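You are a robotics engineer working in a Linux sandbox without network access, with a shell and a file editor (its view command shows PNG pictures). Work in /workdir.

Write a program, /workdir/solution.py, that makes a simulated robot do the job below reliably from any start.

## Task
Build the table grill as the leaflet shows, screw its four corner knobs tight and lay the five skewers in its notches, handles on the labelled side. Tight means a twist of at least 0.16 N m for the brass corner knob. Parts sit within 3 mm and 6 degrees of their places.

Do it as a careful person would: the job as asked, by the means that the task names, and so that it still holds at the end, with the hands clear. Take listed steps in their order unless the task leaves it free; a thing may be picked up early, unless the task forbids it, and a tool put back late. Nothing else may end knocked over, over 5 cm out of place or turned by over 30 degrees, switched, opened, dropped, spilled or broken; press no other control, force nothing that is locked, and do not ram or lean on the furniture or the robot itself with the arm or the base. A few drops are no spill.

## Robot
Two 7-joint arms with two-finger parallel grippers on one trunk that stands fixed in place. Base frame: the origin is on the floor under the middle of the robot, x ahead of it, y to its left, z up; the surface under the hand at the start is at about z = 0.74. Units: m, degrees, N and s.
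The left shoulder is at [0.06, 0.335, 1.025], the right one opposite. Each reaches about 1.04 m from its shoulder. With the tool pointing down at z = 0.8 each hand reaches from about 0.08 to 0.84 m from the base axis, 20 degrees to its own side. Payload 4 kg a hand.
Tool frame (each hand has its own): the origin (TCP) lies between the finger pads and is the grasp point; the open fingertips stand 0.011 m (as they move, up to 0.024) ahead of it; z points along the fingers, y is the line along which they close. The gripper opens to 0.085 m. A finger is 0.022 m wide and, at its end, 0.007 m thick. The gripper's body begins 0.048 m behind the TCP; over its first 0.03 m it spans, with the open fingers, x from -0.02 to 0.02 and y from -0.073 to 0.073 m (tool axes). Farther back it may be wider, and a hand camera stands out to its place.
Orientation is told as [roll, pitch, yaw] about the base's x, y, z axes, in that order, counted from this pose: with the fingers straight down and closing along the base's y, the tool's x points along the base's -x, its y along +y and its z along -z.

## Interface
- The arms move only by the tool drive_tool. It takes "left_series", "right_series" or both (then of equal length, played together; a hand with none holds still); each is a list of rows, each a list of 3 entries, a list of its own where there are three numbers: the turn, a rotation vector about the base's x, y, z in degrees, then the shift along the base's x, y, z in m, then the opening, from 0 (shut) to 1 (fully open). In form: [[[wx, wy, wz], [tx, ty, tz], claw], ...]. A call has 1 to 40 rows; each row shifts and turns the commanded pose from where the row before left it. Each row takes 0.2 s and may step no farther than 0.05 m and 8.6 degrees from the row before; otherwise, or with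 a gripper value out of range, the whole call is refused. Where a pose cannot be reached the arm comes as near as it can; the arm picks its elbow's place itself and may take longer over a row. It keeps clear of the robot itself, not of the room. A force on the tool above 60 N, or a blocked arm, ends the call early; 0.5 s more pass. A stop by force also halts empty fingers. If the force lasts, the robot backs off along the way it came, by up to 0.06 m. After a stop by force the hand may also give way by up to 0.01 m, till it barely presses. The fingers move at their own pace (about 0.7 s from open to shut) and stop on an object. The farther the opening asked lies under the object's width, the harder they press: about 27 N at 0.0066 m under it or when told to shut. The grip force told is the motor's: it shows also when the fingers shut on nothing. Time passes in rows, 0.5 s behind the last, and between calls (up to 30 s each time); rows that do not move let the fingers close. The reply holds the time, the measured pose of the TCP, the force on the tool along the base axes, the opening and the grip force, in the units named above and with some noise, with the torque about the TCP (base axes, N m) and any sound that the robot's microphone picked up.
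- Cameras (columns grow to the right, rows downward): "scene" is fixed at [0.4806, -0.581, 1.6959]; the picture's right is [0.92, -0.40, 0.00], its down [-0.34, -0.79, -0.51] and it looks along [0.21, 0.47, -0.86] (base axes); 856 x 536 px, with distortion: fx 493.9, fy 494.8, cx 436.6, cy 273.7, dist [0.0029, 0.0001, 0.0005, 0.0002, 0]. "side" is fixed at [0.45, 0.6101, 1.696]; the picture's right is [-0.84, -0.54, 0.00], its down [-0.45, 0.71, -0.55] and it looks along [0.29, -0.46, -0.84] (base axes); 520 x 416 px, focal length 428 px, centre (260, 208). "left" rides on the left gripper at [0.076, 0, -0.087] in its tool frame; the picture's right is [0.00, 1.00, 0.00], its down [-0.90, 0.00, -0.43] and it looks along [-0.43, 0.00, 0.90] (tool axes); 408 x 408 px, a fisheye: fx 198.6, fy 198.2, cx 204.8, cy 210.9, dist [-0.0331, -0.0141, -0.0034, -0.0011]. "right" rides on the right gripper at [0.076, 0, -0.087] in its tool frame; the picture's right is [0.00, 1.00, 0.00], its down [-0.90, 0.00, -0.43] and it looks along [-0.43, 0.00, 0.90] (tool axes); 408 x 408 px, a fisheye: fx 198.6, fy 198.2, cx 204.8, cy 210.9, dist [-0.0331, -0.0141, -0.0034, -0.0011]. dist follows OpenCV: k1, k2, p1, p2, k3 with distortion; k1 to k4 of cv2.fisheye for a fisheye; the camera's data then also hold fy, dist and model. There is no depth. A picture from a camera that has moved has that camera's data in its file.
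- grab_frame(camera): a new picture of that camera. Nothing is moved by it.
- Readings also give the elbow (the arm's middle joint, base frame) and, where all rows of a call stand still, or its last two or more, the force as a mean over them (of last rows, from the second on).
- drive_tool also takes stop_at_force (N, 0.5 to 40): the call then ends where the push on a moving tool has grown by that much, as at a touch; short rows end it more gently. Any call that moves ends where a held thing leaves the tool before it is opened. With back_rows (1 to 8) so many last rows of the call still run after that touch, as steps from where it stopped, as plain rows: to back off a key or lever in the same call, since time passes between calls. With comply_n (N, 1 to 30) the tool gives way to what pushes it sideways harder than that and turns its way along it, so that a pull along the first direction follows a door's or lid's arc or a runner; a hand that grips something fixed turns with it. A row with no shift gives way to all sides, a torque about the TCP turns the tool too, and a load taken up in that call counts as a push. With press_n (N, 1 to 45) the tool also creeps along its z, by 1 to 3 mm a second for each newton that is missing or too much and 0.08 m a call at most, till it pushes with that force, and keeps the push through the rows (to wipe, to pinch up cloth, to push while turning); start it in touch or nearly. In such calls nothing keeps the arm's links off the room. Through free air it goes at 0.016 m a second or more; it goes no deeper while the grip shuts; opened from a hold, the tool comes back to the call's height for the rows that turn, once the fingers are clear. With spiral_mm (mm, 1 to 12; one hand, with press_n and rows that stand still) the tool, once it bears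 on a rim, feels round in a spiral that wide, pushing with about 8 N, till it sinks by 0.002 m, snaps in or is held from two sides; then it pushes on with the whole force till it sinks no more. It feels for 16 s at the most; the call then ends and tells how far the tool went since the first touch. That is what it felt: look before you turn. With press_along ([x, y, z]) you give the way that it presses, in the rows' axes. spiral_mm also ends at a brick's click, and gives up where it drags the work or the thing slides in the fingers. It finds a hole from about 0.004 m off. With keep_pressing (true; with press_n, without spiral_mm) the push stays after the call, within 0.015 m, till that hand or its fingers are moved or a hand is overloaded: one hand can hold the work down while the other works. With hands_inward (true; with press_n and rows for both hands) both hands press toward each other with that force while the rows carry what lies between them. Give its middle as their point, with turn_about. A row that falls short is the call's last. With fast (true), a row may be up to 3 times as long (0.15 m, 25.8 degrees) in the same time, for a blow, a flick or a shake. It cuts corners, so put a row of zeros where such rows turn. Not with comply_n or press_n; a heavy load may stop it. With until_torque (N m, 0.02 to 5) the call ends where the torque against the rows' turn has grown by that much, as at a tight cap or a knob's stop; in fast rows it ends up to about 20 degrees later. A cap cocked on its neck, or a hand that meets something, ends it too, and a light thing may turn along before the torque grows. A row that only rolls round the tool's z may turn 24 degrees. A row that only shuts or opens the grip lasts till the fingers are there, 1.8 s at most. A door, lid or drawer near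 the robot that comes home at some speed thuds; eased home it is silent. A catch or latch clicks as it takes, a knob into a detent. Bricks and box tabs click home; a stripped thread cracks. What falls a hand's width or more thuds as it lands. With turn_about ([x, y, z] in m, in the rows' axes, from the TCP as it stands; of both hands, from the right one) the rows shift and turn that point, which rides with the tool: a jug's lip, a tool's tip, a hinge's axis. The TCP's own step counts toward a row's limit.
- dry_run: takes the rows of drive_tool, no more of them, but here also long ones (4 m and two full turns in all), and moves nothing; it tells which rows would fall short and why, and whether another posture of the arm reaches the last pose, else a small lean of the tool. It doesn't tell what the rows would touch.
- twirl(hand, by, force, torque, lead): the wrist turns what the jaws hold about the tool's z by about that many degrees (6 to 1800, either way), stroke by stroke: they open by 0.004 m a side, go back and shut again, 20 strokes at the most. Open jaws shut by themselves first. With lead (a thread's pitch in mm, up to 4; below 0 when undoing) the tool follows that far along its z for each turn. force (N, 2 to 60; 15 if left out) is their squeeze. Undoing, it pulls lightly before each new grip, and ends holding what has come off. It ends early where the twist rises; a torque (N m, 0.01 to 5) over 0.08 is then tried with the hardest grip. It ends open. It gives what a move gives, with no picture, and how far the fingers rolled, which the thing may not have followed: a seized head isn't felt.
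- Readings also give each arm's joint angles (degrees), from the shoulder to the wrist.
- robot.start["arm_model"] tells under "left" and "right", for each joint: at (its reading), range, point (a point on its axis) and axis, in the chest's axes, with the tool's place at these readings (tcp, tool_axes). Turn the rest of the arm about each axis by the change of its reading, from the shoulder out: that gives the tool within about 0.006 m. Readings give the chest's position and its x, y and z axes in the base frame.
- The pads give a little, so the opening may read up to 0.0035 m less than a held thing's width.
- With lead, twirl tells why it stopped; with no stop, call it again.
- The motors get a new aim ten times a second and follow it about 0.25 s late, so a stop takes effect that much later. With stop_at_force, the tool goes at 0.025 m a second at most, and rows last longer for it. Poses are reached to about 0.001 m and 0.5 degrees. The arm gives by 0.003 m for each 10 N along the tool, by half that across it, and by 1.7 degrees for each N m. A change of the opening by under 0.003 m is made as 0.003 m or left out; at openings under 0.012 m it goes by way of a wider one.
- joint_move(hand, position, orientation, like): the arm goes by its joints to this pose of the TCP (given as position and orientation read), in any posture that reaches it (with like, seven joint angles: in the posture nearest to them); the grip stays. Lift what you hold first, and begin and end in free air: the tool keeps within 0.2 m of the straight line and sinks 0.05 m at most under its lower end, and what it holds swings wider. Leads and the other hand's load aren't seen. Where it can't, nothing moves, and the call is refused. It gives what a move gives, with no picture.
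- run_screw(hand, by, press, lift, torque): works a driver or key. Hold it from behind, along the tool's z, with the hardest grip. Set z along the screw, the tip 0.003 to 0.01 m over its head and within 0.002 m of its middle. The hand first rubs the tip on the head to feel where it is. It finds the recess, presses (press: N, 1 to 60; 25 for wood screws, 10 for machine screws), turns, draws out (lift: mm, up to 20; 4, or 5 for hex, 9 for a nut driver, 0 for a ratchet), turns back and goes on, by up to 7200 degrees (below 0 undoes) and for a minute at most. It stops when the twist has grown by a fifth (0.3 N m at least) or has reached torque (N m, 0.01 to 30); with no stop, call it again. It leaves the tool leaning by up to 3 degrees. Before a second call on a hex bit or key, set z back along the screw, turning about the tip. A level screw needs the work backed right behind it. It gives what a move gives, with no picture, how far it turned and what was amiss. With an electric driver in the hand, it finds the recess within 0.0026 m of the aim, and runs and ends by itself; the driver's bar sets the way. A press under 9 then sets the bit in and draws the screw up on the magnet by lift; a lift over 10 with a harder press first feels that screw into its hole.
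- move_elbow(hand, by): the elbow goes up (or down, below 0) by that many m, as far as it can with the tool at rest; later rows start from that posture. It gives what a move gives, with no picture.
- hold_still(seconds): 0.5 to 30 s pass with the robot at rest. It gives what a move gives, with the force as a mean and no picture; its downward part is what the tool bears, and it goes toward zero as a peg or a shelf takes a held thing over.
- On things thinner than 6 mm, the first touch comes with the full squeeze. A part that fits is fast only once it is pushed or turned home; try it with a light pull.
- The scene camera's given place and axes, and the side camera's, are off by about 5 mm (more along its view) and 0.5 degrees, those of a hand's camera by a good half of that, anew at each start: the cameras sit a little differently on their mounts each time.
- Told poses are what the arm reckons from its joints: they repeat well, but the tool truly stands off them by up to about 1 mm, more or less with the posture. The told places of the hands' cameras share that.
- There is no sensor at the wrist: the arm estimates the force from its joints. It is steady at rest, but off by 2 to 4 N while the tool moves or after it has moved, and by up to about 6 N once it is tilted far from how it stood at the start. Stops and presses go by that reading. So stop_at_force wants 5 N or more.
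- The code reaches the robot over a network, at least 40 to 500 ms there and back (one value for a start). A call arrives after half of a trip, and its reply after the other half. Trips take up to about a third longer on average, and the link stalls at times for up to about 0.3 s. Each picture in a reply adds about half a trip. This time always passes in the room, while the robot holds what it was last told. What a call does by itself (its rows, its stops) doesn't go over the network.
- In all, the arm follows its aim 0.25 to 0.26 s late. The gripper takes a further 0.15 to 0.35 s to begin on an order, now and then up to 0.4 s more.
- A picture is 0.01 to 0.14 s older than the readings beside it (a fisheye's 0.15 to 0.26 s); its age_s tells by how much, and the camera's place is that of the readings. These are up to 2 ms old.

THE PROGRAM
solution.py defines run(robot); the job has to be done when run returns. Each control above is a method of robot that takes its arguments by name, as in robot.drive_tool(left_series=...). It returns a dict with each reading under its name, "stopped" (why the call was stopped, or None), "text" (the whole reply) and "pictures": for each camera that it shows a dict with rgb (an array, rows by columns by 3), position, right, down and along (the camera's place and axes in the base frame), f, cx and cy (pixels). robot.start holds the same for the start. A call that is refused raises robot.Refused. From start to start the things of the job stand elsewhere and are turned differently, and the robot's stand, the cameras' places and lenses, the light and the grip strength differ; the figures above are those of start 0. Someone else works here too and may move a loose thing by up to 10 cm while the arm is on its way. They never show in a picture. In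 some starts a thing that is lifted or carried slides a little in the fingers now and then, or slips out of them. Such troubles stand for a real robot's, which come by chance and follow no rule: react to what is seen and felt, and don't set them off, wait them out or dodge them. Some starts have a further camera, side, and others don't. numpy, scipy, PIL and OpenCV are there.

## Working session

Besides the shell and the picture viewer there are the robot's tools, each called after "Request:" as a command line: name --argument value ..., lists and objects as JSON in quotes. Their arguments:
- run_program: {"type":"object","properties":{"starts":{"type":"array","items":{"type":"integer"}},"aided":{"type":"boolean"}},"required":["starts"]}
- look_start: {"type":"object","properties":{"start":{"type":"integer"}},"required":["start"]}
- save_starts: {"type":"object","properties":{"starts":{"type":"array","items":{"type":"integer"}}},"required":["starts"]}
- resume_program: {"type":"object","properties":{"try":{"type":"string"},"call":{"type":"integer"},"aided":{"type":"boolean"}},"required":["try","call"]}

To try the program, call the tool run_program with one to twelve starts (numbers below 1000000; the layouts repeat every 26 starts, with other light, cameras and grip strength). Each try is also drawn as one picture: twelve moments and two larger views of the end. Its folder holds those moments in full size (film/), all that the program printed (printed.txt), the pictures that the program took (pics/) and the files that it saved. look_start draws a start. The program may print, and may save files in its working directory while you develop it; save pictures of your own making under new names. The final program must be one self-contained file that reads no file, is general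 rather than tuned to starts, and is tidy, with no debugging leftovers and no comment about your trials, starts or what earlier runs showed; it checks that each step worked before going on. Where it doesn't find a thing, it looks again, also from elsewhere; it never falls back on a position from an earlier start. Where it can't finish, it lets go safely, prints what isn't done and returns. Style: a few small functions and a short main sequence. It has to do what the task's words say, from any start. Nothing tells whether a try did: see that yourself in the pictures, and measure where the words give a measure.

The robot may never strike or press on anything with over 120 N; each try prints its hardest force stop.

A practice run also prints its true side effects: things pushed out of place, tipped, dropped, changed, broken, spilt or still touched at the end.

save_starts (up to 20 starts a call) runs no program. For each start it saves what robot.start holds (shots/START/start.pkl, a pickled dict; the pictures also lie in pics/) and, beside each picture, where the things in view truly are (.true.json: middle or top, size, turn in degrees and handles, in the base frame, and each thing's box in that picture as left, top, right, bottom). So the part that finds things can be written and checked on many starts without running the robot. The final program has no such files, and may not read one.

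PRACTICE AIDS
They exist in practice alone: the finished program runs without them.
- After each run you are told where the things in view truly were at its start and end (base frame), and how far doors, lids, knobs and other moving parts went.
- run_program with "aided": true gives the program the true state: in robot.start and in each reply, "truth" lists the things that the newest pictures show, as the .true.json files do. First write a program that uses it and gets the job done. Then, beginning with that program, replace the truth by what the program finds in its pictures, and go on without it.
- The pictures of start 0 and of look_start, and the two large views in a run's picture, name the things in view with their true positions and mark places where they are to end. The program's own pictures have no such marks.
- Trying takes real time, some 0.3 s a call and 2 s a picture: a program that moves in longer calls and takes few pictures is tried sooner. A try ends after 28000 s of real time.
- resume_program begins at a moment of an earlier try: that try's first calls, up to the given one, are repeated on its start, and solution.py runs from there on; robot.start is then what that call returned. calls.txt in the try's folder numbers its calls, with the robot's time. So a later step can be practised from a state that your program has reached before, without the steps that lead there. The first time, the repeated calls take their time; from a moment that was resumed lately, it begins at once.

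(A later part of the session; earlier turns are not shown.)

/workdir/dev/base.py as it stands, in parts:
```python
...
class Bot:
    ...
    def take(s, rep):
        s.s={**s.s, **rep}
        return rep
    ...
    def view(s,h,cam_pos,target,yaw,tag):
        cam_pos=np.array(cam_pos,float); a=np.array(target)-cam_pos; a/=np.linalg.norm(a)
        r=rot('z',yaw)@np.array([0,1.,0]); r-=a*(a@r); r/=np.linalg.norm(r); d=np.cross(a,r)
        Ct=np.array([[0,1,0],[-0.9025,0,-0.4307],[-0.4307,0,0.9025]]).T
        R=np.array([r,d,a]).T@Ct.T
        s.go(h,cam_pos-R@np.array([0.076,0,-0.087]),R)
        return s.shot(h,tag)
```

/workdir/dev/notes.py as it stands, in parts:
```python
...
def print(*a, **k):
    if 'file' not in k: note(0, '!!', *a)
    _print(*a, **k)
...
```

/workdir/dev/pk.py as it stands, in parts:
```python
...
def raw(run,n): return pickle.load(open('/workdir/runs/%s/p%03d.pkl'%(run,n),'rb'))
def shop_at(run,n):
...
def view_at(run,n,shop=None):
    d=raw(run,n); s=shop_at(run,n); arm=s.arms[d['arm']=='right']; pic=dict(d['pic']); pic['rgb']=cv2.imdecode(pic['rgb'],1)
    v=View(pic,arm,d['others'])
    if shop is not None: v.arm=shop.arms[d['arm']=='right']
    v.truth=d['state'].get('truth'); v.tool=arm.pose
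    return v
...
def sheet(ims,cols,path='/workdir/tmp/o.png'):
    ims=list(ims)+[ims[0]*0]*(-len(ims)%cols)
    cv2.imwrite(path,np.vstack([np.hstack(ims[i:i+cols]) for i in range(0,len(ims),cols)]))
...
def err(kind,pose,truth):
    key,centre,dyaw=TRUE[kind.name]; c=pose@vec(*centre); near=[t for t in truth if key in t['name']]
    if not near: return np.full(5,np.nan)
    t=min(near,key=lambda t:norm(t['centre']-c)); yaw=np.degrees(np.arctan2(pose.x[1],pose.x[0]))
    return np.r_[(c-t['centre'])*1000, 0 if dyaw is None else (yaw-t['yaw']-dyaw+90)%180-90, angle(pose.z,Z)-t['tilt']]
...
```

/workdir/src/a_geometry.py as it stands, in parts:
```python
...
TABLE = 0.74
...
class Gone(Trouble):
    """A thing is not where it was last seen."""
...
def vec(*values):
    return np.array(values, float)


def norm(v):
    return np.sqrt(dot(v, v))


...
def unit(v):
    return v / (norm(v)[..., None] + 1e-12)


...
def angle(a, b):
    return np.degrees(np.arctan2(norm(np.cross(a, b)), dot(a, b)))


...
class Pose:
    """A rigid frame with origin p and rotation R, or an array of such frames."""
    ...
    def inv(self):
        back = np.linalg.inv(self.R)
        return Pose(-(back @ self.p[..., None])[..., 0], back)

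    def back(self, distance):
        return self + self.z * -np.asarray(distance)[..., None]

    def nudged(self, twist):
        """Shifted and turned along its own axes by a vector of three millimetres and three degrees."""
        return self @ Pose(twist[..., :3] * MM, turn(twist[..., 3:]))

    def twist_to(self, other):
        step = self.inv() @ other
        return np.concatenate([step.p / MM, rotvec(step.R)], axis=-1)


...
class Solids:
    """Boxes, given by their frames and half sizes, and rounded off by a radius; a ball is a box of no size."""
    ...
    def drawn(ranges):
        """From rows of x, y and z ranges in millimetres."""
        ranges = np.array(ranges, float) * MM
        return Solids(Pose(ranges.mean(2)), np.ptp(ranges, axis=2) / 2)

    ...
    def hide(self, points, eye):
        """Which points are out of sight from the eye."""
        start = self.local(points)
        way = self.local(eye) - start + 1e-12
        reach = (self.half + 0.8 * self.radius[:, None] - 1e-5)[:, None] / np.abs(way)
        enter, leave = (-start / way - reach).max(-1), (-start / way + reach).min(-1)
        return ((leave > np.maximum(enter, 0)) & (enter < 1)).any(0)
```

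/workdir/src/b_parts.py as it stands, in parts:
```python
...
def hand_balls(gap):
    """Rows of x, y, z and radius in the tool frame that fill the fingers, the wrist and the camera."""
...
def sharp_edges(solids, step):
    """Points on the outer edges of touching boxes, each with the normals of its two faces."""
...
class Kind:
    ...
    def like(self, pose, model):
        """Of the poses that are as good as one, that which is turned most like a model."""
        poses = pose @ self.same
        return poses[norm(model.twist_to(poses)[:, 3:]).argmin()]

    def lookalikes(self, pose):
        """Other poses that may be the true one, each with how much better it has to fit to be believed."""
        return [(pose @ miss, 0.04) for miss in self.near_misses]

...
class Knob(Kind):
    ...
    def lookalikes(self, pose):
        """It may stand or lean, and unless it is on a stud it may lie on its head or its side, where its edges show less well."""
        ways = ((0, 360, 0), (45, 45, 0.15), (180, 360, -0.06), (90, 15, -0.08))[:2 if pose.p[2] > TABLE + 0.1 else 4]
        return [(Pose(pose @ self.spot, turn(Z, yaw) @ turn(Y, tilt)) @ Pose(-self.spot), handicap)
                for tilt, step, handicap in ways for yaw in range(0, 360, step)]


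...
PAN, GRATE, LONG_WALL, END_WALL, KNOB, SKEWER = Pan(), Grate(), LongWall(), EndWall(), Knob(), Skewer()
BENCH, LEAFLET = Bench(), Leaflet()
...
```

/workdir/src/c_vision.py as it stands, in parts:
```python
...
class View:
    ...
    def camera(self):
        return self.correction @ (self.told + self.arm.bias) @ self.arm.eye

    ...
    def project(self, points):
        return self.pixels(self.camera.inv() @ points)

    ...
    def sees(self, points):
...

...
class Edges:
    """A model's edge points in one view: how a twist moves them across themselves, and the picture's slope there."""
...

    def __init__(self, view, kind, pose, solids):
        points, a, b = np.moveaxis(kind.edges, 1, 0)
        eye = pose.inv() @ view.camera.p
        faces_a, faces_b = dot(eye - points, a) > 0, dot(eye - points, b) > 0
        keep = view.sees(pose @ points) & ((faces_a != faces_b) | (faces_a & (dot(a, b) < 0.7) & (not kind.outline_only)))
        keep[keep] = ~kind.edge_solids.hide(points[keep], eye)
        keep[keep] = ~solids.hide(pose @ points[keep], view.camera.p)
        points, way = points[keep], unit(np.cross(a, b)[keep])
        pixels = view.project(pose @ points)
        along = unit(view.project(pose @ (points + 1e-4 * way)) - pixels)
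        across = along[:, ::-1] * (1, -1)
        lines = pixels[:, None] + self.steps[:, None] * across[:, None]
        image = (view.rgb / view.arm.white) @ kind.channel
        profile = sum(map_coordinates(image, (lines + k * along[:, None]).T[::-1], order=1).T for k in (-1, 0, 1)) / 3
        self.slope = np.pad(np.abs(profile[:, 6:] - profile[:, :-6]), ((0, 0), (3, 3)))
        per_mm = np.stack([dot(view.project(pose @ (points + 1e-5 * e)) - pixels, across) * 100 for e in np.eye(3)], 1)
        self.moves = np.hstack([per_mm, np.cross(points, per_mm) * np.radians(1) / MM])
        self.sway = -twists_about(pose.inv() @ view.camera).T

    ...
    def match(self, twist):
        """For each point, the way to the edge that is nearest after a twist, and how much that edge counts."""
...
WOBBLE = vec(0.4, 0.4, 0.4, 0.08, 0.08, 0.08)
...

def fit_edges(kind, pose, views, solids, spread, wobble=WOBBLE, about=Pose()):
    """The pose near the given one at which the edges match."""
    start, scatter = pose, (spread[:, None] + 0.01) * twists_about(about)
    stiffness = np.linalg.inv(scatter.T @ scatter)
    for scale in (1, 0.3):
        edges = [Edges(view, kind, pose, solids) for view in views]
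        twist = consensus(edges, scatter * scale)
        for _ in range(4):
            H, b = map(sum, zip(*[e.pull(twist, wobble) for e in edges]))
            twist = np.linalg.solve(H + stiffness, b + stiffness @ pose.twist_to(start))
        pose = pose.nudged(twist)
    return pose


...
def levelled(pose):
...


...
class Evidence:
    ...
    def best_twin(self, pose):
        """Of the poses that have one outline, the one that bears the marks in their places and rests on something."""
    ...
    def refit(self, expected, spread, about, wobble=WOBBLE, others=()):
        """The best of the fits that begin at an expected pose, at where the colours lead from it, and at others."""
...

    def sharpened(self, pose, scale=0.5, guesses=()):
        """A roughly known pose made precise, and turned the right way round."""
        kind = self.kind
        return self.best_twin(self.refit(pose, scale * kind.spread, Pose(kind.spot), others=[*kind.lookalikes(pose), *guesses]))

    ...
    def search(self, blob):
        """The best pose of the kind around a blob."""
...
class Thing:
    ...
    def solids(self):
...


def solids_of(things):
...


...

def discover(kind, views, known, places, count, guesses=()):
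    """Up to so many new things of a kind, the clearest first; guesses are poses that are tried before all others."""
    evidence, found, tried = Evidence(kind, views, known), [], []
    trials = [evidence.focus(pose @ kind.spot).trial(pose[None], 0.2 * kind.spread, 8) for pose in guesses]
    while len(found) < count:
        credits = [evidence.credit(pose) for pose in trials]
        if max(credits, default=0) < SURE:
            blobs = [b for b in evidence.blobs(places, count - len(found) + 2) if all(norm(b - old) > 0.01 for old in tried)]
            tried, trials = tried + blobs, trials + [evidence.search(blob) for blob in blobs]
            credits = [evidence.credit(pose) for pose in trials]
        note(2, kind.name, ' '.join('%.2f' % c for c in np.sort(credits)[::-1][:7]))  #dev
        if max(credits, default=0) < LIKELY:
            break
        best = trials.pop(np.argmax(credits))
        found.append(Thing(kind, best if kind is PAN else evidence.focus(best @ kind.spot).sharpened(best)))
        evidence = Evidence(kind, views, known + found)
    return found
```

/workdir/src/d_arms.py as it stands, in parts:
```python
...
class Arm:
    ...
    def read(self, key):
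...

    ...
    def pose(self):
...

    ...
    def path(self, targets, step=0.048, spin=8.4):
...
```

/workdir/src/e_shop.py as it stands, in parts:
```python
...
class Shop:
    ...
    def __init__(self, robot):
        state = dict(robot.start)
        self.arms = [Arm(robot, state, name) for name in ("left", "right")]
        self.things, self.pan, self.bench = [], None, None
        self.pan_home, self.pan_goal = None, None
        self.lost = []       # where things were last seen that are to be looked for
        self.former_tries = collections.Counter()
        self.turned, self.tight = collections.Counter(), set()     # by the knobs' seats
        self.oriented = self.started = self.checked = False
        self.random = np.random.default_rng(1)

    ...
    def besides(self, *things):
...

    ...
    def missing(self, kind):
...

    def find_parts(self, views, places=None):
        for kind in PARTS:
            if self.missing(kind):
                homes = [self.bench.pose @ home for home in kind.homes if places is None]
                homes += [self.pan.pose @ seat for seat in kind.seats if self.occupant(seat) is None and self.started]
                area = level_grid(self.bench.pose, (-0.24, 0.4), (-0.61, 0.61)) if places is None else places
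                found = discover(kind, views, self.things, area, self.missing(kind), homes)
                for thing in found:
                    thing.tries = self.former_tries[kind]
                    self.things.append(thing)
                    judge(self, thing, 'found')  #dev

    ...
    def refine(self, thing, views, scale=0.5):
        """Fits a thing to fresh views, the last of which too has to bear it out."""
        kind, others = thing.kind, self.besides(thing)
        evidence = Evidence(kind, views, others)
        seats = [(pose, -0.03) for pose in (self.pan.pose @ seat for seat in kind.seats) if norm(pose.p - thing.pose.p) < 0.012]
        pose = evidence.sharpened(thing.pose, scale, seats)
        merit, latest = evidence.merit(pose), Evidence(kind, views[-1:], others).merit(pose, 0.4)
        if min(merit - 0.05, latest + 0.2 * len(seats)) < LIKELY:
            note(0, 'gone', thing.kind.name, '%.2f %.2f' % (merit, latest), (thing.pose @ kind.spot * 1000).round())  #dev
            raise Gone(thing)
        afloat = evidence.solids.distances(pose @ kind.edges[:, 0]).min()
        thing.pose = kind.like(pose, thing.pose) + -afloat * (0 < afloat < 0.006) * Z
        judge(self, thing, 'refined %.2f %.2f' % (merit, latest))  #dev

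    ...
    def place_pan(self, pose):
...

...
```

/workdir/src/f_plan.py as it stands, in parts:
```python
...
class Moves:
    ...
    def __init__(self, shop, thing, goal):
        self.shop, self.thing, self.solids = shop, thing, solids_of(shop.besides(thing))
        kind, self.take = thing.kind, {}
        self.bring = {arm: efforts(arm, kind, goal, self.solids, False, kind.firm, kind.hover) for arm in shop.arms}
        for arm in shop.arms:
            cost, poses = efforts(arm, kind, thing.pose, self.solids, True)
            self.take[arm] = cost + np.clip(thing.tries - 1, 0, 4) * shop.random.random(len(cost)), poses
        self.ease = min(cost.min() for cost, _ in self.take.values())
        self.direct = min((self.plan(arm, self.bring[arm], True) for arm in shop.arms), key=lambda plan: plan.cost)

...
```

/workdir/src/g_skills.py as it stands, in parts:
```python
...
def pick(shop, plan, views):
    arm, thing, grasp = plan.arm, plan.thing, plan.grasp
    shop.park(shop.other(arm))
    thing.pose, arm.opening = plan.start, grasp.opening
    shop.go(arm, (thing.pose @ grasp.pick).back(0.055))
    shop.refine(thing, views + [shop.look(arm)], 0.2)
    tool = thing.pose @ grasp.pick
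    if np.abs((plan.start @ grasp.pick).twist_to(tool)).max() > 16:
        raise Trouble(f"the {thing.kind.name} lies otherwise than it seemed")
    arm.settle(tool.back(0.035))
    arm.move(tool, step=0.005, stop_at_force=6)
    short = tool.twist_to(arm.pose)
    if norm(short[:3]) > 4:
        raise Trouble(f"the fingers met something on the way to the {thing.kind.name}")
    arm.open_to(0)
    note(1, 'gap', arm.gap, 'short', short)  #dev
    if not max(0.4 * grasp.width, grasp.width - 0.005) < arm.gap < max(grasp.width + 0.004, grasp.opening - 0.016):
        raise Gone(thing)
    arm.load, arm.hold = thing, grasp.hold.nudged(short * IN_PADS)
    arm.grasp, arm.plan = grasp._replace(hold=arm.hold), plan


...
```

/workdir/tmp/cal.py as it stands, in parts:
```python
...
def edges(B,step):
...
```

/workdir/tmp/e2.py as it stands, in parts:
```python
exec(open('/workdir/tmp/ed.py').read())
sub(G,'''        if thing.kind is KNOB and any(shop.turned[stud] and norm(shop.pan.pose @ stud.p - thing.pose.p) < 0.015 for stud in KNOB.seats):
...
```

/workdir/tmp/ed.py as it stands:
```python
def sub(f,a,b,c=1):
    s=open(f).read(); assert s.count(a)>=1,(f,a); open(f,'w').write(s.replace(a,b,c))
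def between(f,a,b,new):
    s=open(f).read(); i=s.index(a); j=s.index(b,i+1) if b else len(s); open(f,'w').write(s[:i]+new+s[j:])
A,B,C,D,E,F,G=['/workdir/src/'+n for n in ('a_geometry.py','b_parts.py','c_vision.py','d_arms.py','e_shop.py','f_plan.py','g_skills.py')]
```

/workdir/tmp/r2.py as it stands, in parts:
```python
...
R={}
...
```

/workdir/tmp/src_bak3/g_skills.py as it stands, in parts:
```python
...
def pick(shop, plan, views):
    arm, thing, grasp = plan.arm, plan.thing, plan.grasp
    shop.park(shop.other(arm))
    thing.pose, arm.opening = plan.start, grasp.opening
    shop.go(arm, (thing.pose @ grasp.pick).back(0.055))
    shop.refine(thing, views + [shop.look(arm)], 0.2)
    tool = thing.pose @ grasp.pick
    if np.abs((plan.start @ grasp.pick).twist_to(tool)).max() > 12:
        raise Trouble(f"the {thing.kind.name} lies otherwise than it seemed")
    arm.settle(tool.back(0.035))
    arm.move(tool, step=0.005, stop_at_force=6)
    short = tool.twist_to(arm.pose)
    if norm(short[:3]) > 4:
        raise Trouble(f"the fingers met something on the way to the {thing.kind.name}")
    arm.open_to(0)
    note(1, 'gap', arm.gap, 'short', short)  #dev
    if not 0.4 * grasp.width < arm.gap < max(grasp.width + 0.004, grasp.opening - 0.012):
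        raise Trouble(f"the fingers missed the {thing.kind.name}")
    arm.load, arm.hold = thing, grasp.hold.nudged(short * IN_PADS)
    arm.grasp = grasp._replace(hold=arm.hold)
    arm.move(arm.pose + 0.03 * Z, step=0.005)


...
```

View /workdir/tmp/o.png

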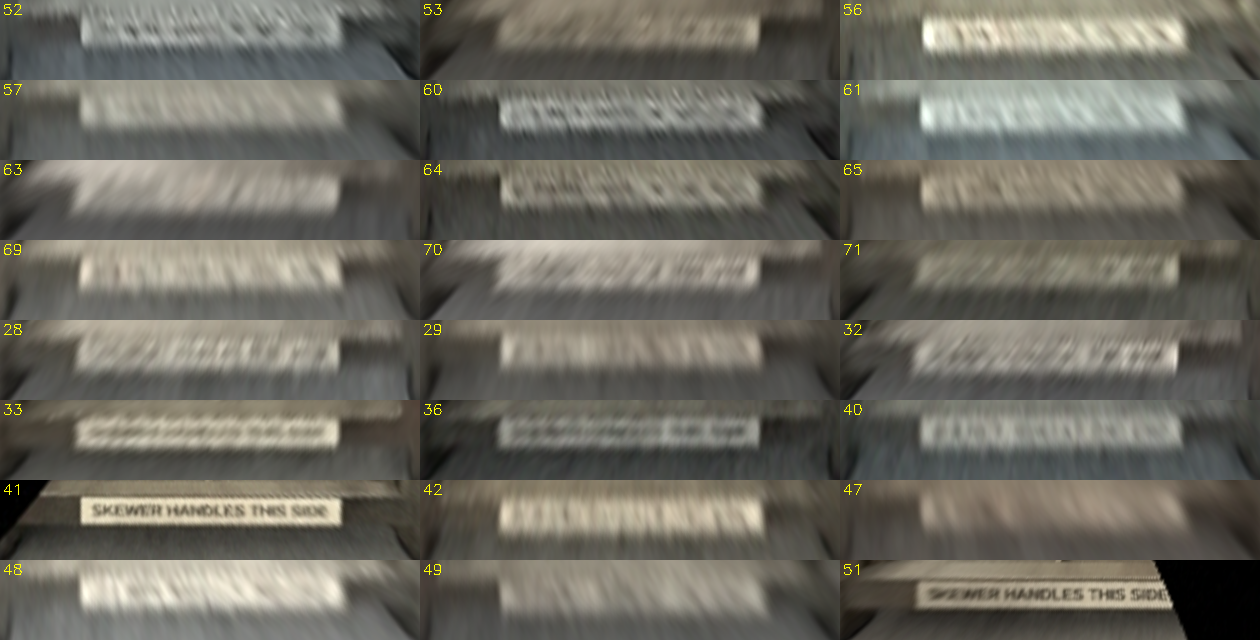

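```bash
cd /workdir && grep -v "travel\|merits" runs/027_start65/log.txt | awk '$1>=1690 && $1<=1900' | cut -c1-150 | head -70; echo; grep -v "travel\|merits" runs/027_start57/log.txt | awk '$1>=440 && $1<=800' | cut -c1-150 | head -90
```

```text
1691 c275 p158     pan 0.38 pan [705.  34. 801.] 
1691 c275 p158   slid [-0.1 -0.9  0.1  0.   0.1 -0. ] 1.25
1691 c275 p158   held skewer [685. -11. 862.] 
1691 c275 p158   line up 0.02 [ 1.2 -0.2  0.1 -0.2  0.3  0.1]
1710 c277 p161     pan 0.47 pan [705.  33. 801.] 
1710 c278 p161   refined 0.89 0.84 skewer [684. -11. 843.] 
1710 c278 p161 misfit skewer 0.29
1710 c279 p161 plan skewer right 4.8 True [ 663. -140.  751.] lean 12 slant 0 
1721 c280 p163   refined 0.90 0.68 skewer [ 754. -165.  758.] 
1721 c280 p163 plan skewer right 5.2 True [ 663. -140.  749.] lean 12 slant 0 
1725 c281 p164   refined 0.97 1.42 skewer [ 754. -165.  758.] 
1731 c281 p164 !! While fitting skewer 5: the fingers met something on the way to the skewer.
1733 c281 p164 plan skewer right 5.3 True [ 663. -140.  749.] lean 12 slant 0 
1740 c282 p166   refined 0.88 0.68 skewer [ 754. -165.  758.] 
1740 c282 p166 plan skewer right 5.5 True [ 663. -140.  749.] lean 12 slant 0 
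1744 c283 p167   refined 0.99 1.47 skewer [ 754. -165.  758.] 
1751 c283 p167 !! While fitting skewer 5: the fingers met something on the way to the skewer.
1753 c284 p167 plan skewer right 5.7 True [ 663. -140.  749.] lean 12 slant 0 
1759 c284 p169   refined 0.85 1.11 skewer [ 754. -165.  757.] 
1759 c284 p169 plan skewer right 6.9 True [ 663. -140.  749.] lean 12 slant 0 
1763 c285 p170   refined 0.90 1.30 skewer [ 754. -165.  757.] 
1770 c285 p170 !! While fitting skewer 5: the fingers met something on the way to the skewer.
1773 c286 p170 plan skewer right 6.5 True [ 663. -140.  749.] lean 12 slant 0 
1781 c287 p172   refined 0.84 0.64 skewer [ 754. -165.  758.] 
1781 c289 p172 plan skewer right 7.9 True [ 663. -140.  749.] lean 12 slant 0 
1787 c290 p173   refined 0.90 1.28 skewer [ 754. -165.  758.] 
1793 c290 p173 !! While fitting skewer 5: the fingers met something on the way to the skewer.
1796 c291 p173 plan skewer right 6.1 True [ 663. -140.  749.] lean 12 slant 0 
1802 c291 p175   refined 0.81 1.03 skewer [ 754. -165.  758.] 
1802 c292 p175 plan skewer right 6.9 True [ 663. -140.  749.] lean 12 slant 0 
1806 c292 p176   refined 0.89 1.33 skewer [ 754. -165.  758.] 
1812 c292 p176 !! While fitting skewer 5: the fingers met something on the way to the skewer.
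1815 c293 p176 plan skewer right 6.1 True [ 663. -140.  749.] lean 12 slant 0 
1821 c294 p178   refined 0.71 0.80 skewer [ 755. -164.  755.] 
1821 c294 p178 plan skewer right 6.7 True [ 664. -140.  749.] lean 12 slant 0 
1827 c295 p179   refined 0.81 1.37 skewer [ 755. -165.  756.] 
1835 c295 p179   gap 0.0043 short [-0.  -0.8 -0.2 -0.2 -0.  -0. ]
1850 c297 p181     pan 0.23 pan [705.  33. 801.] 
1850 c297 p181   slid [ 1.  -0.8  2.6  0.1 -0.6 -0.2] 0.95
1850 c297 p181   held skewer [682. -55. 894.] 
1850 c297 p181   line up 0.05 [-1.1 -0.6  2.4  0.2 -0.6  0. ]
1858 c298 p183     pan 0.30 pan [704.  33. 801.] 
1858 c299 p183   slid [-0.9 -0.6  0.8  0.1 -0.  -0.3] 1.02
1858 c299 p183   held skewer [683. -55. 863.] 
1858 c299 p183   line up 0.02 [ 0.4 -0.2  0.8  0.  -0.1 -0.1]
1879 c300 p186     pan 0.38 pan [704.  33. 801.] 
1879 c301 p186   refined 0.89 0.72 skewer [683. -56. 843.] 
1879 c301 p186 misfit skewer 0.28
1899 c306 p189     pan 0.58 pan [704.  33. 801.] 
1899 c307 p189   refined 0.88 0.97 knob [640. 164. 864.] 
1899 c307 p189 misfit knob 0.44
1899 c308 p189   refined 0.93 0.76 knob [769. 163. 863.] 
1899 c308 p189 misfit knob 0.53
1899 c309 p189   refined 0.88 1.06 skewer [683. 121. 843.] 
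1899 c309 p189 misfit skewer 0.26
1899 c309 p189   refined 1.00 1.12 skewer [684.  76. 843.] 
1899 c309 p189 misfit skewer 0.43
1899 c310 p189   refined 0.97 1.11 skewer [683.  33. 842.] 
1899 c310 p189 misfit skewer 0.24

 443 c159 p65   refined 1.23 1.32 end wall [544.  52. 760.] 
 453 c159 p65   gap 0.0074 short [ 0.8 -1.3  0.5  0.1 -0.1 -0.1]
 465 c161 p67     pan 0.58 pan [705.  36. 801.] 
 465 c161 p67   slid [ 0.7  0.8 -0.5 -0.  -0.5  0.1] 1.33
 465 c161 p67   held end wall [ 704. -107.  912.] 
 465 c161 p67   line up 0.097 [-0.7  0.4 -0.3  0.  -0.6 -0. ]
 474 c162 p69     pan 0.57 pan [705.  36. 801.] 
 474 c163 p69   slid [-0.2  0.5  0.5 -0.1  0.1  0. ] 1.34
 474 c163 p69   held end wall [ 706. -108.  890.] 
 474 c163 p69   line up 0.075 [-0.1 -0.  -0.3 -0.   0.2  0.4]
 486 c163 p71     pan 0.57 pan [705.  36. 801.] 
 486 c164 p71   slid [ 1.2  0.8 -0.8 -0.1 -0.3  0.2] 1.31
 486 c164 p71   held end wall [ 705. -109.  881.] 
 486 c164 p71   feet [66.8 65.9] [ 0.1 -0.8  0.3 -0.  -0.4  0.4] [-0.1, -0.5, -1.5]
 505 c165 p74     pan 0.56 pan [705.  36. 801.] 
 505 c167 p74   refined 1.05 0.82 end wall [ 704. -108.  816.] 
 505 c167 p74 misfit end wall 0.49
 505 c168 p74     shut in? knob 4.2
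 505 c168 p74     shut in? skewer 2.6
 505 c169 p74 plan end wall left 0.8 True [507. 270. 759.] lean 15 slant 29 
 518 c171 p76   refined 1.29 1.29 end wall [515. 270. 747.] 
 518 c171 p76 plan end wall left 0.7 True [508. 271. 759.] lean 15 slant 29 
 523 c173 p77   refined 1.29 1.28 end wall [515. 270. 747.] 
 533 c173 p77   gap 0.0082 short [ 0.3 -0.  -0.1 -0.1 -0.2  0.1]
 533 c173 p77 !! While fitting end wall 2: the end wall is not where it was.
 545 c176 p80     end wall 1.28 1.28 1.28 0.40
 545 c178 p80   found end wall [514. 270. 747.] 
 545 c179 p80     shut in? knob 4.2
 545 c179 p80     shut in? skewer 2.6
 545 c179 p80 plan end wall left 0.7 True [506. 271. 759.] lean 15 slant 29 
 557 c182 p82   refined 1.31 1.26 end wall [513. 271. 747.] 
 557 c182 p82 plan end wall left 1.3 True [506. 271. 759.] lean 15 slant 29 
 563 c183 p83   refined 1.32 1.29 end wall [513. 271. 747.] 
 572 c183 p83   gap 0.0082 short [-1.2  0.4 -0.5 -0.2 -0.   0. ]
 572 c183 p83 !! While fitting end wall 2: the end wall is not where it was.
 584 c186 p86     end wall 1.25 1.25 1.25 0.40
 584 c187 p86   found end wall [513. 270. 747.] 
 584 c188 p86     shut in? knob 4.2
 584 c188 p86     shut in? skewer 2.6
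 584 c188 p86 plan end wall left 1.3 True [506. 270. 759.] lean 15 slant 29 
 595 c189 p88   refined 1.21 1.19 end wall [513. 270. 747.] 
 595 c189 p88 plan end wall left 1.6 True [505. 270. 759.] lean 15 slant 29 
 600 c191 p89   refined 1.20 1.27 end wall [513. 270. 747.] 
 609 c191 p89   gap 0.0082 short [ 0.5 -0.4 -0.5  0.1  0.  -0.1]
 609 c191 p89 !! While fitting end wall 2: the end wall is not where it was.
 620 c193 p92     end wall 1.30 1.30 1.30 0.24
 620 c194 p92   found end wall [513. 270. 747.] 
 620 c195 p92     shut in? knob 4.2
 620 c195 p92     shut in? skewer 2.6
 620 c195 p92 plan end wall left 1.3 True [506. 270. 759.] lean 15 slant 29 
 626 c195 p92 unwind left [-26.4  17.3  21.3 118.3 131.  -77.4 -74.3] [-20.7  21.1  10.7  99.2  65.5  -3.7 -37.1] 0.05
 649 c197 p94   refined 1.28 1.30 end wall [513. 271. 747.] 
 649 c197 p94 plan end wall left 1.7 True [506. 271. 759.] lean 15 slant 43 
 655 c198 p95   refined 1.32 1.36 end wall [513. 271. 747.] 
 665 c198 p95   gap 0.0129 short [-0.4 -0.6 -1.1  0.1  0.1  0.2]
 680 c199 p97     pan 0.54 pan [705.  36. 801.] 
 680 c199 p97   slid [ 2.1  0.2 -6.6 -0.  -0.3 -0.6] 1.21
 680 c199 p97   held end wall [705. 181. 905.] 
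 680 c199 p97   line up 0.097 [ 0.2 -0.9 -7.2 -0.3  0.3 -0.2]
 685 c200 p99     pan 0.54 pan [705.  35. 801.] 
 685 c201 p99   slid [-0.2  0.2  0.2  0.   0.2 -0.3] 1.19
 685 c201 p99   held end wall [705. 180. 912.] 
 685 c201 p99   line up 0.097 [ 0.2 -0.9 -0.1 -0.1 -0.1 -0.1]
 694 c201 p101     pan 0.51 pan [705.  36. 801.] 
 694 c202 p101   slid [ 0.8  0.3 -0.4  0.  -0.1 -0.3] 1.21
 694 c202 p101   held end wall [705. 179. 889.] 
 694 c202 p101   line up 0.075 [-0.3 -0.  -0.9 -0.1  0.2  0.3]
 705 c202 p103     pan 0.49 pan [705.  36. 801.] 
 705 c203 p103   slid [-0.3  0.1  0.3 -0.  -0.1 -0.4] 1.17
 705 c203 p103   held end wall [705. 180. 882.] 
 705 c203 p103   feet [66.5 66.9] [-0.3 -0.4  0.7 -0.2  0.2  0.1] [0.8, 1.2, -1.5]
 723 c204 p106     pan 0.54 pan [705.  35. 801.] 
 723 c205 p106   refined 0.97 0.96 end wall [705. 180. 815.] 
 723 c205 p106 misfit end wall 0.19
 723 c206 p106     shut in? skewer 2.6
 723 c209 p106 plan knob left 2.2 True [520. -72. 751.] lean 16 slant 0 
 737 c211 p108   refined 0.85 0.82 knob [518. -73. 752.] 
 737 c212 p108 plan knob left 1.7 True [518. -73. 752.] lean 16 slant 0 
 744 c217 p109   refined 0.96 1.10 knob [518. -73. 752.] 
 756 c217 p109   gap 0.023 short [-0.3  0.6  0.   0.1 -0.1  0.1]
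 767 c217 p110     pan 0.33 pan [705.  35. 801.] 
 767 c218 p110   slid [-0. -0. -0.  0. -0.  0.] 0.70
 767 c218 p110   held knob [769. 165. 893.] 
 767 c218 p110   line up 0.025 [ 0.8  0.4  0.2  0.5 -0.   0. ]
 774 c218 p110   knob high [-0.2  0.4  3.3]
 782 c218 p110   knob off [-1.   0.6 -0.2] it sank and bears again, or is
 789 c219 p112     pan 0.49 pan [705.  36. 801.] 
 789 c220 p112   refined 0.91 0.90 knob [770. 165. 869.] 
 789 c220 p112 misfit knob 0.09
 789 c220 p112 tighten left 84 6
```

```bash
cd /workdir && cat > tmp/t65.py <<'EOF'
import sys; sys.path.insert(0,'/workdir/dev')
from pk import *
run='027_start65'; ims=[]
for n in (163,164,170,173,176,179):
    s=shop_at(run,n); v=view_at(run,n); sk=[t for t in s.things if t.kind is SKEWER and not t.seat][0]
    tool=v.tool.back(-0.055); print(n,'tool in skewer',(sk.pose.inv()@tool.p)*1000,'tool',tool.p*1000,'z',tool.z*10,'gap',raw(run,n)['state']['right_finger_gap'],'bench',s.bench.pose.p*1000)
    im=cv2.resize(np.ascontiguousarray(v.rgb[:,:,::-1]),None,fx=3,fy=3,interpolation=cv2.INTER_CUBIC)
    P=np.vstack([s.bench.pose@sharp_edges(Solids.drawn(BENCH.wood[4:]),0.005)[:,0], sk.pose@SKEWER.edges[::3,0]])
    for u in v.project(P): cv2.circle(im,tuple(((u+0.5)*3-0.5).round().astype(int).tolist()),1,(0,255,0),-1)
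    b=hand_balls(0.019); b=b[b[:,2]>0.012]
    for u in v.project(tool@b[:,:3]): cv2.circle(im,tuple(((u+0.5)*3-0.5).round().astype(int).tolist()),3,(0,0,255),-1)
    ims.append(im[350:850,360:860])
sheet(ims,3)
EOF
python3 tmp/t65.py
```

```text
163 tool in skewer [-33.6 -46.    9.7] tool [ 708.9 -200.2  766.7] z [ 1.7  6.8 -7.1] gap 0.0 bench [704.9  33.4 740. ]
164 tool in skewer [46.  -0.4 12.4] tool [ 796.6 -177.3  775.1] z [ 2.9 -0.8 -9.5] gap 0.0188 bench [704.9  33.4 740. ]
170 tool in skewer [45.8 -1.  12.6] tool [ 796.3 -177.9  774.3] z [ 2.8 -0.8 -9.6] gap 0.0188 bench [704.9  33.4 740. ]
173 tool in skewer [45.3 -1.5 11.4] tool [ 795.8 -178.1  773.7] z [ 2.9 -0.9 -9.5] gap 0.0188 bench [704.9  33.4 740. ]
176 tool in skewer [46.1 -0.5 12.6] tool [ 796.7 -177.4  774.6] z [ 2.8 -0.8 -9.6] gap 0.0188 bench [704.9  33.4 740. ]
179 tool in skewer [46.3 -0.1 12.9] tool [ 799.1 -176.1  771.4] z [ 2.7 -0.8 -9.6] gap 0.0188 bench [704.9  33.4 740. ]
```

View /workdir/tmp/o.png

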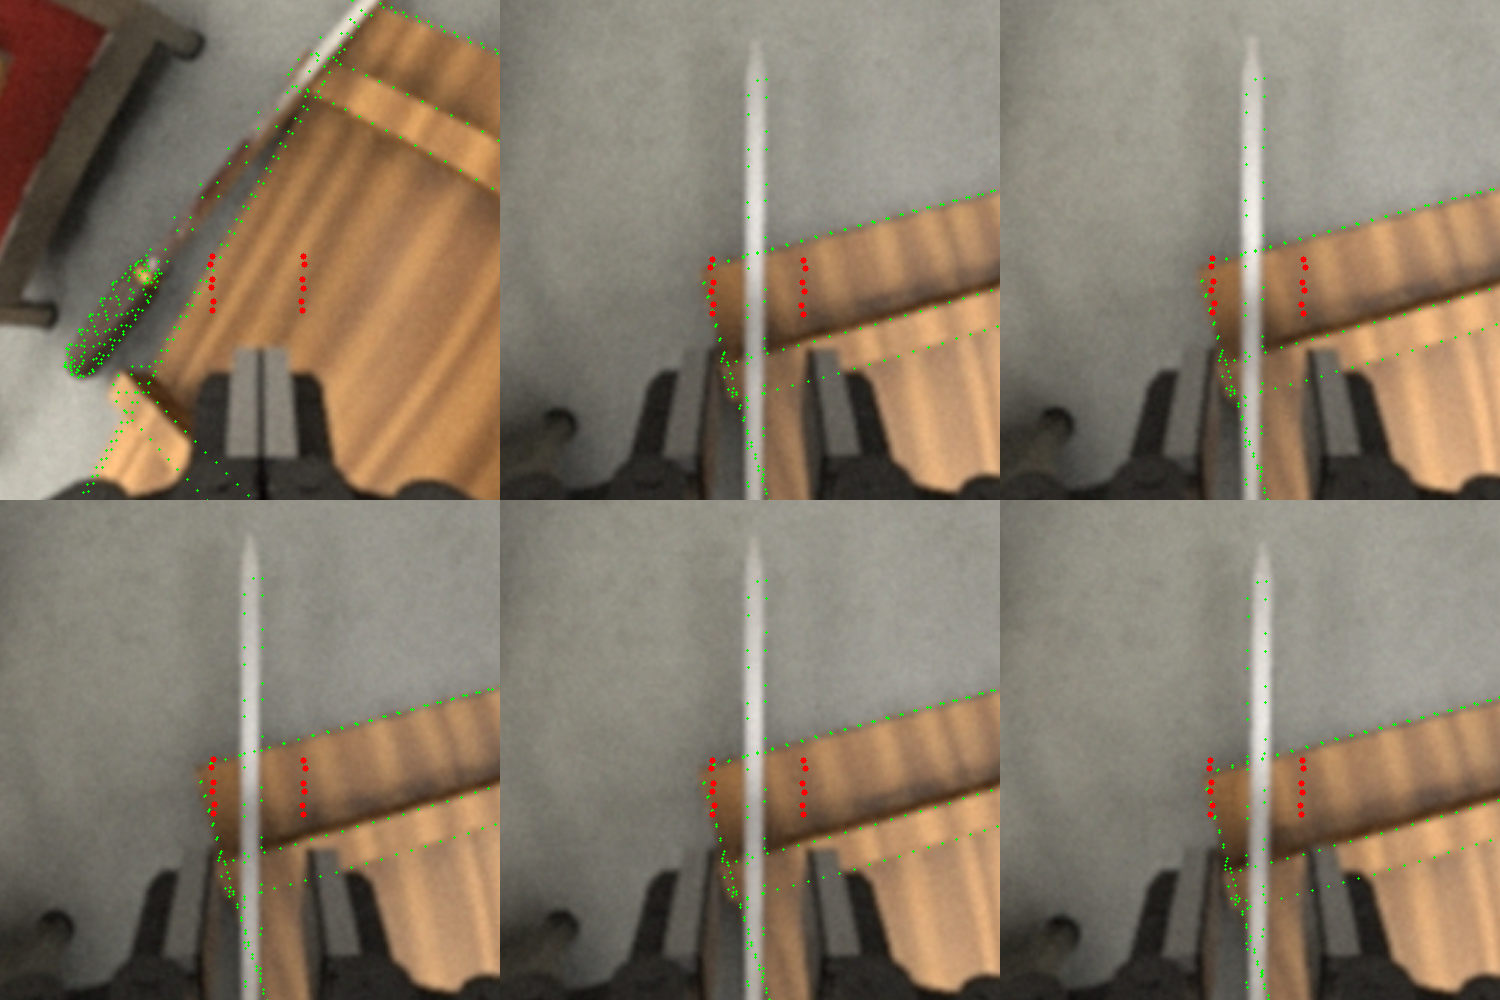

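```bash
cd /workdir && for s in 52 56 69 63; do echo "== $s"; grep -v "travel" runs/027_start$s/log.txt | grep -B7 -A4 '!! While' | cut -c1-130; done
```

```text
== 52
 988 c217 p103 plan knob right 3.1 True [ 543. -335.  749.] lean 24 slant 0 
 999 c219 p104   elbow right [0.424, -0.3189, 1.2361]
1001 c223 p105     merits knob 11 0.83 0.86 0.83 0.45 0.87
1001 c223 p105   refined 0.81 0.84 knob [ 542. -334.  747.] 
1001 c228 p105 plan knob left 21.7 False [ 542. -334.  747.] lean 150 slant 0 [542. 305. 752.]
1017 c233 p106     merits knob 2 0.72 0.70 0.81 0.44 0.81
1017 c233 p106   refined 0.81 0.73 knob [ 542. -336.  748.] 
1017 c233 p106 !! While fitting knob 3: the knob lies otherwise than it seemed.
1017 c233 p106     shut in? skewer 2.5
1017 c235 p106 plan knob left 4.4 True [ 542. -336.  748.] lean 24 slant 0 
1033 c240 p108     merits knob 0 0.95 0.93 0.95 0.52 0.95
1033 c240 p108   refined 0.95 0.99 knob [ 543. -334.  752.] 
== 56
 986 c208 p100 plan knob right 2.4 True [ 878. -289.  750.] lean 24 slant 0 
 996 c212 p102     merits knob 0 0.79 0.75 0.79 0.40 0.79
 996 c212 p102   refined 0.79 0.72 knob [ 878. -290.  750.] 
 996 c212 p102 plan knob right 2.4 True [ 878. -290.  750.] lean 24 slant 0 
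1004 c216 p103     merits knob 0 0.84 0.79 0.84 0.41 0.84
1004 c216 p103   refined 0.84 0.97 knob [ 878. -290.  750.] 
1014 c216 p103   gap 0.0236 short [-0.1  0.7 -0.3 -0.2 -0.2 -0. ]
1017 c216 p103 !! While fitting knob 3: the knob has slipped from the hand.
1018 c216 p103   elbow right [0.3919, -0.149, 1.209]
1028 c218 p106     knob 0.86 0.40 0.40 -29.25 -29.52
1028 c222 p106     merits knob 2 0.85 0.81 0.85 0.46 0.85
1028 c222 p106   found knob [ 880. -284.  751.] 
== 69
  74 c100 p20     shut in? knob inf
  74 c106 p20 plan knob left 10.1 False [816.  77. 749.] lean 16 slant 0 [721. 494. 740.]
 112 c111 p22     merits knob 13 0.83 0.79 0.83 0.60 0.85
 112 c111 p22   refined 0.77 0.64 knob [817.  76. 750.] 
 112 c116 p22 plan knob left 17.6 False [817.  76. 750.] lean 90 slant 0 [652. 652. 752.]
 126 c119 p23     merits knob 2 0.71 0.63 0.81 0.54 0.81
 126 c119 p23   refined 0.81 0.82 knob [817.  75. 750.] 
 126 c119 p23 !! While fitting grate 1: the knob lies otherwise than it seemed.
 132 c120 p23     shut in? end wall 0.0
 132 c120 p23     shut in? end wall 0.2
 132 c120 p23     shut in? knob inf
 132 c125 p23 plan knob left 9.7 False [817.  75. 750.] lean 16 slant 0 [628. 660. 740.]
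--
 542 c208 p78 plan end wall left 0.7 True [533. 235. 768.] lean 0 slant 30 
 553 c209 p80     merits end wall 0 1.13 1.09 0.04 0.37 1.13
 553 c209 p80   refined 1.13 1.09 end wall [544. 234. 761.] 
 553 c210 p80 plan end wall left 0.7 True [532. 235. 769.] lean 0 slant 30 
 559 c211 p81     merits end wall 0 1.18 1.14 0.26 0.36 1.18
 559 c212 p81   refined 1.18 1.33 end wall [544. 234. 761.] 
 568 c212 p81   gap 0.0072 short [ 0.1  0.  -0.7 -0.1  0.4 -0.1]
 571 c212 p81 !! While fitting end wall 2: the end wall has slipped from the hand.
 578 c214 p84     end wall 1.33 1.33 1.33 0.14
 578 c215 p84     merits end wall 0 1.33 1.29 0.81 1.29 1.33
 578 c215 p84   found end wall [561. 234. 751.] 
 578 c215 p84     shut in? knob 2.7
--
1363 c282 p120     shut in? skewer 2.6
1363 c283 p120 plan knob left 1.7 True [683. 652. 751.] lean 16 slant 0 
1370 c285 p122     merits knob 2 0.92 0.88 0.93 0.55 0.93
1370 c285 p122   refined 0.93 0.86 knob [683. 652. 752.] 
1370 c286 p122 plan knob left 1.5 True [683. 652. 752.] lean 16 slant 0 
1375 c290 p123     merits knob 2 0.54 0.51 0.57 0.22 0.57
1375 c290 p123 gone knob 0.57 -0.21 [683. 652. 752.]
1375 c290 p123 !! While fitting knob 4: the knob is not where it was.
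1385 c290 p124   elbow left [0.1678, 0.7261, 1.118]
1393 c291 p126     knob 0.93 0.40 -0.08 -0.86
1393 c294 p126     merits knob 0 0.93 0.83 0.93 0.48 0.93
1393 c294 p126   found knob [736. 582. 752.] 
== 63
 197 c106 p29 misfit grate 0.31
 197 c106 p29     shut in? end wall 0.0
 197 c106 p29     shut in? end wall 0.0
 197 c107 p29     shut in? knob 2.0
 197 c107 p29 plan grate left 2.5 True [904. 419. 747.] lean 30 slant 0 
 212 c110 p31     merits grate 0 0.67 0.63 0.58 0.45 0.67
 212 c110 p31 gone grate 0.67 0.12 [904. 419. 747.]
 212 c110 p31 !! While fitting grate 2: the grate is not where it was.
 222 c114 p34     grate 1.06 1.05 1.04 0.40
 222 c115 p34     merits grate 0 1.06 1.03 0.85 0.87 1.06
 222 c115 p34   found grate [868. 346. 754.] 
 222 c115 p34     shut in? end wall 0.0
```

```bash
cd /workdir && cat > tmp/e.py <<'EOF'
exec(open('/workdir/tmp/ed.py').read())
# upset flag
sub(B,'''    def lookalikes(self, pose):
        """Other poses that may be the true one, each with how much better it has to fit to be believed."""''','''    def lookalikes(self, pose, upset):
        """Other poses that may be the true one, each with how much better it has to fit to be believed."""''')
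sub(B,'''    def lookalikes(self, pose):
        """It may stand or lean, and unless it is on a stud it may lie on its head or its side, where its edges show less well."""
        ways = ((0, 360, 0), (45, 45, 0.15), (180, 360, -0.06), (90, 15, -0.08))[:2 if pose.p[2] > TABLE + 0.1 else 4]''','''    def lookalikes(self, pose, upset):
        """It may stand or lean, and unless it is on a stud it may lie on its head or its side, where its edges show less well."""
        ways = ((0, 360, 0), (45, 45, 0.15), (180, 360, -0.06 * upset), (90, 15, -0.08 * upset))[:2 if pose.p[2] > TABLE + 0.1 else 4]''')
sub(C,'''    def sharpened(self, pose, scale=0.5, guesses=()):
        """A roughly known pose made precise, and turned the right way round."""
        kind = self.kind
        return self.best_twin(self.refit(pose, scale * kind.spread, Pose(kind.spot), others=[*kind.lookalikes(pose), *guesses]))''','''    def sharpened(self, pose, upset, scale=0.5, guesses=()):
        """A roughly known pose made precise and turned the right way round; upset tells that the thing may have tumbled."""
        kind = self.kind
        return self.best_twin(self.refit(pose, scale * kind.spread, Pose(kind.spot), others=[*kind.lookalikes(pose, upset), *guesses]))''')
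sub(C,'def discover(kind, views, known, places, count, guesses=()):','def discover(kind, views, known, places, count, guesses=(), upset=False):')
sub(C,'.sharpened(best)))','.sharpened(best, upset)))')
sub(E,'self.missing(kind), homes)','self.missing(kind), homes, self.former_tries[kind] > 0)')
sub(E,'evidence.sharpened(thing.pose, scale, seats)','evidence.sharpened(thing.pose, thing.tries > 1, scale, seats)')
# misses
sub(E,"        self.former_tries = collections.Counter()\n","        self.misses = []     # tool poses at which the fingers failed to get hold of something\n        self.former_tries = collections.Counter()\n")
sub(F,'''            self.take[arm] = cost + np.clip''','''            tools = poses @ kind.picks
            cost += sum(4 * (norm(tools.p - miss.p) < 0.008) * (angle(tools.z, miss.z) < 14) for miss in shop.misses)
            self.take[arm] = cost + np.clip''')
sub(G,'''    short = tool.twist_to(arm.pose)
    if norm''','''    short = tool.twist_to(arm.pose)
    shop.misses.append(tool)
    if norm''')
sub(G,'''grasp.opening - 0.016):
        raise Gone(thing)
''','''grasp.opening - 0.012):
        raise Gone(thing)
    shop.misses.pop()
''')
# walls in the pan's fit
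sub(C,'''    def __init__(self, view, kind, pose, solids):
        points, a, b = np.moveaxis(kind.edges, 1, 0)
        eye = pose.inv() @ view.camera.p
''','''    def __init__(self, view, kind, pose, solids, seat=Pose()):
        points, a, b = np.moveaxis(kind.edges, 1, 0)
        eye = (pose @ seat).inv() @ view.camera.p
''')
sub(C,'keep = view.sees(pose @ points) &','keep = view.sees(pose @ seat @ points) &')
sub(C,'''~solids.hide(pose @ points[keep], view.camera.p)
        points, way = points[keep], unit(np.cross(a, b)[keep])''','''~solids.hide(pose @ seat @ points[keep], view.camera.p)
        points, way = seat @ points[keep], unit(np.cross(a, b)[keep]) @ seat.R.T''')
sub(C,'''def fit_edges(kind, pose, views, solids, spread, wobble=WOBBLE, about=Pose()):
    """The pose near the given one at which the edges match."""''','''def fit_edges(kind, pose, views, solids, spread, wobble=WOBBLE, about=Pose(), fitted=()):
    """The pose near the given one at which the edges match, with those of the parts that are fitted to it."""''')
sub(C,'''        edges = [Edges(view, kind, pose, solids) for view in views]
        twist = consensus''','''        edges = [Edges(view, kind, pose, solids) for view in views]
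        edges += [Edges(view, part.kind, pose, screens, part.seat) for view in views for part, screens in fitted]
        twist = consensus''')
EOF
python3 tmp/e.py; cat > tmp/reg2.py <<'EOF'
import sys,re; sys.path.insert(0,'/workdir/dev')
from pk import *
rng=np.random.default_rng(1)
for run in sys.argv[1].split(','):
    ns=[int(m.group(1)) for l in open(f'/workdir/runs/{run}/log.txt') if (m:=re.search(r'p(\d+) +pan \d.* pan ',l))]
    for n in ns[:-2]:
        out=[]; tw=vec(*rng.normal(0,1,2),0,0,0,rng.normal(0,0.3))
        for use in (0,1):
            shop=shop_at(run,n); views=[view_at(run,k,shop) for k in (n-1,n)]
            if len(shop.grill)<5: break
            d=raw(run,n)
            if d['state']['time']-raw(run,n-1)['state']['time']>12 or any(t.held and t.kind is KNOB for t in shop.things): views=views[1:]
            for t in shop.things:
                if t.seat: t.seat=t.kind.like(min(t.kind.seats,key=lambda s:norm((shop.pan.pose@s).p-t.pose.p)),Pose())
            shop.place_pan(shop.pan.pose.nudged(tw))
            others=solids_of(shop.besides(shop.pan)); t0=time.time()
            fitted=[(t,solids_of(shop.besides(t))) for t in shop.grill if t.kind in (LONG_WALL,END_WALL)][:9*use]
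            p=levelled(fit_edges(PAN,shop.pan.pose,views,others,vec(1.5,1.5,.1,.02,.02,.6),fitted=fitted))
            truth=sum((raw(run,k)['state'].get('truth') or [] for k in (n,n-1)),[])
            e=err(PAN,p,truth); out+=[*e[:2],e[3],time.time()-t0]
        if out: print(run[4:],n,len(shop.grill),len(views),*['%.2f'%x for x in out],flush=True)
EOF
(timeout 560 python3 tmp/reg2.py 025_start32,025_start36,025_start33,025_start28,025_start40 > tmp/r1.txt &  timeout 560 python3 tmp/reg2.py 025_start48,025_start51,025_start29,025_start41,025_start49 > tmp/r2.txt; wait); python3 - <<'EOF'
import numpy as np
L=[l.split() for f in('/workdir/tmp/r1.txt','/workdir/tmp/r2.txt') for l in open(f)]
a=np.array([[float(x) for x in l[1:]] for l in L]); ok=~np.isnan(a).any(1); a=a[ok]; names=np.array([l[0] for l in L])[ok]
for nv in (1,2):
  for o in (3,7):
    s=a[:,2]==nv; e=a[:,o:o+3].copy()
    for nm in set(names): e[names==nm,:2]-=np.median(e[names==nm,:2],axis=0)
    e=e[s]; c=np.hypot(e[:,0],e[:,1])+2.5*np.abs(e[:,2])
    print(nv,o,len(e),'sd',e.std(0).round(2),'pct',np.percentile(c,[50,90,97,100]).round(1),'t %.2f'%a[s,o+3].mean())
EOF
```

```text
1 3 58 sd [0.88 0.4  0.37] pct [0.9 3.4 3.7 4.7] t 0.22
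1 7 58 sd [0.51 0.37 0.23] pct [0.9 1.8 2.3 2.4] t 0.39
2 3 300 sd [0.45 0.35 0.19] pct [0.6 1.3 2.2 4.5] t 0.40
2 7 300 sd [0.24 0.35 0.19] pct [0.6 1.3 1.6 4.5] t 0.66
```

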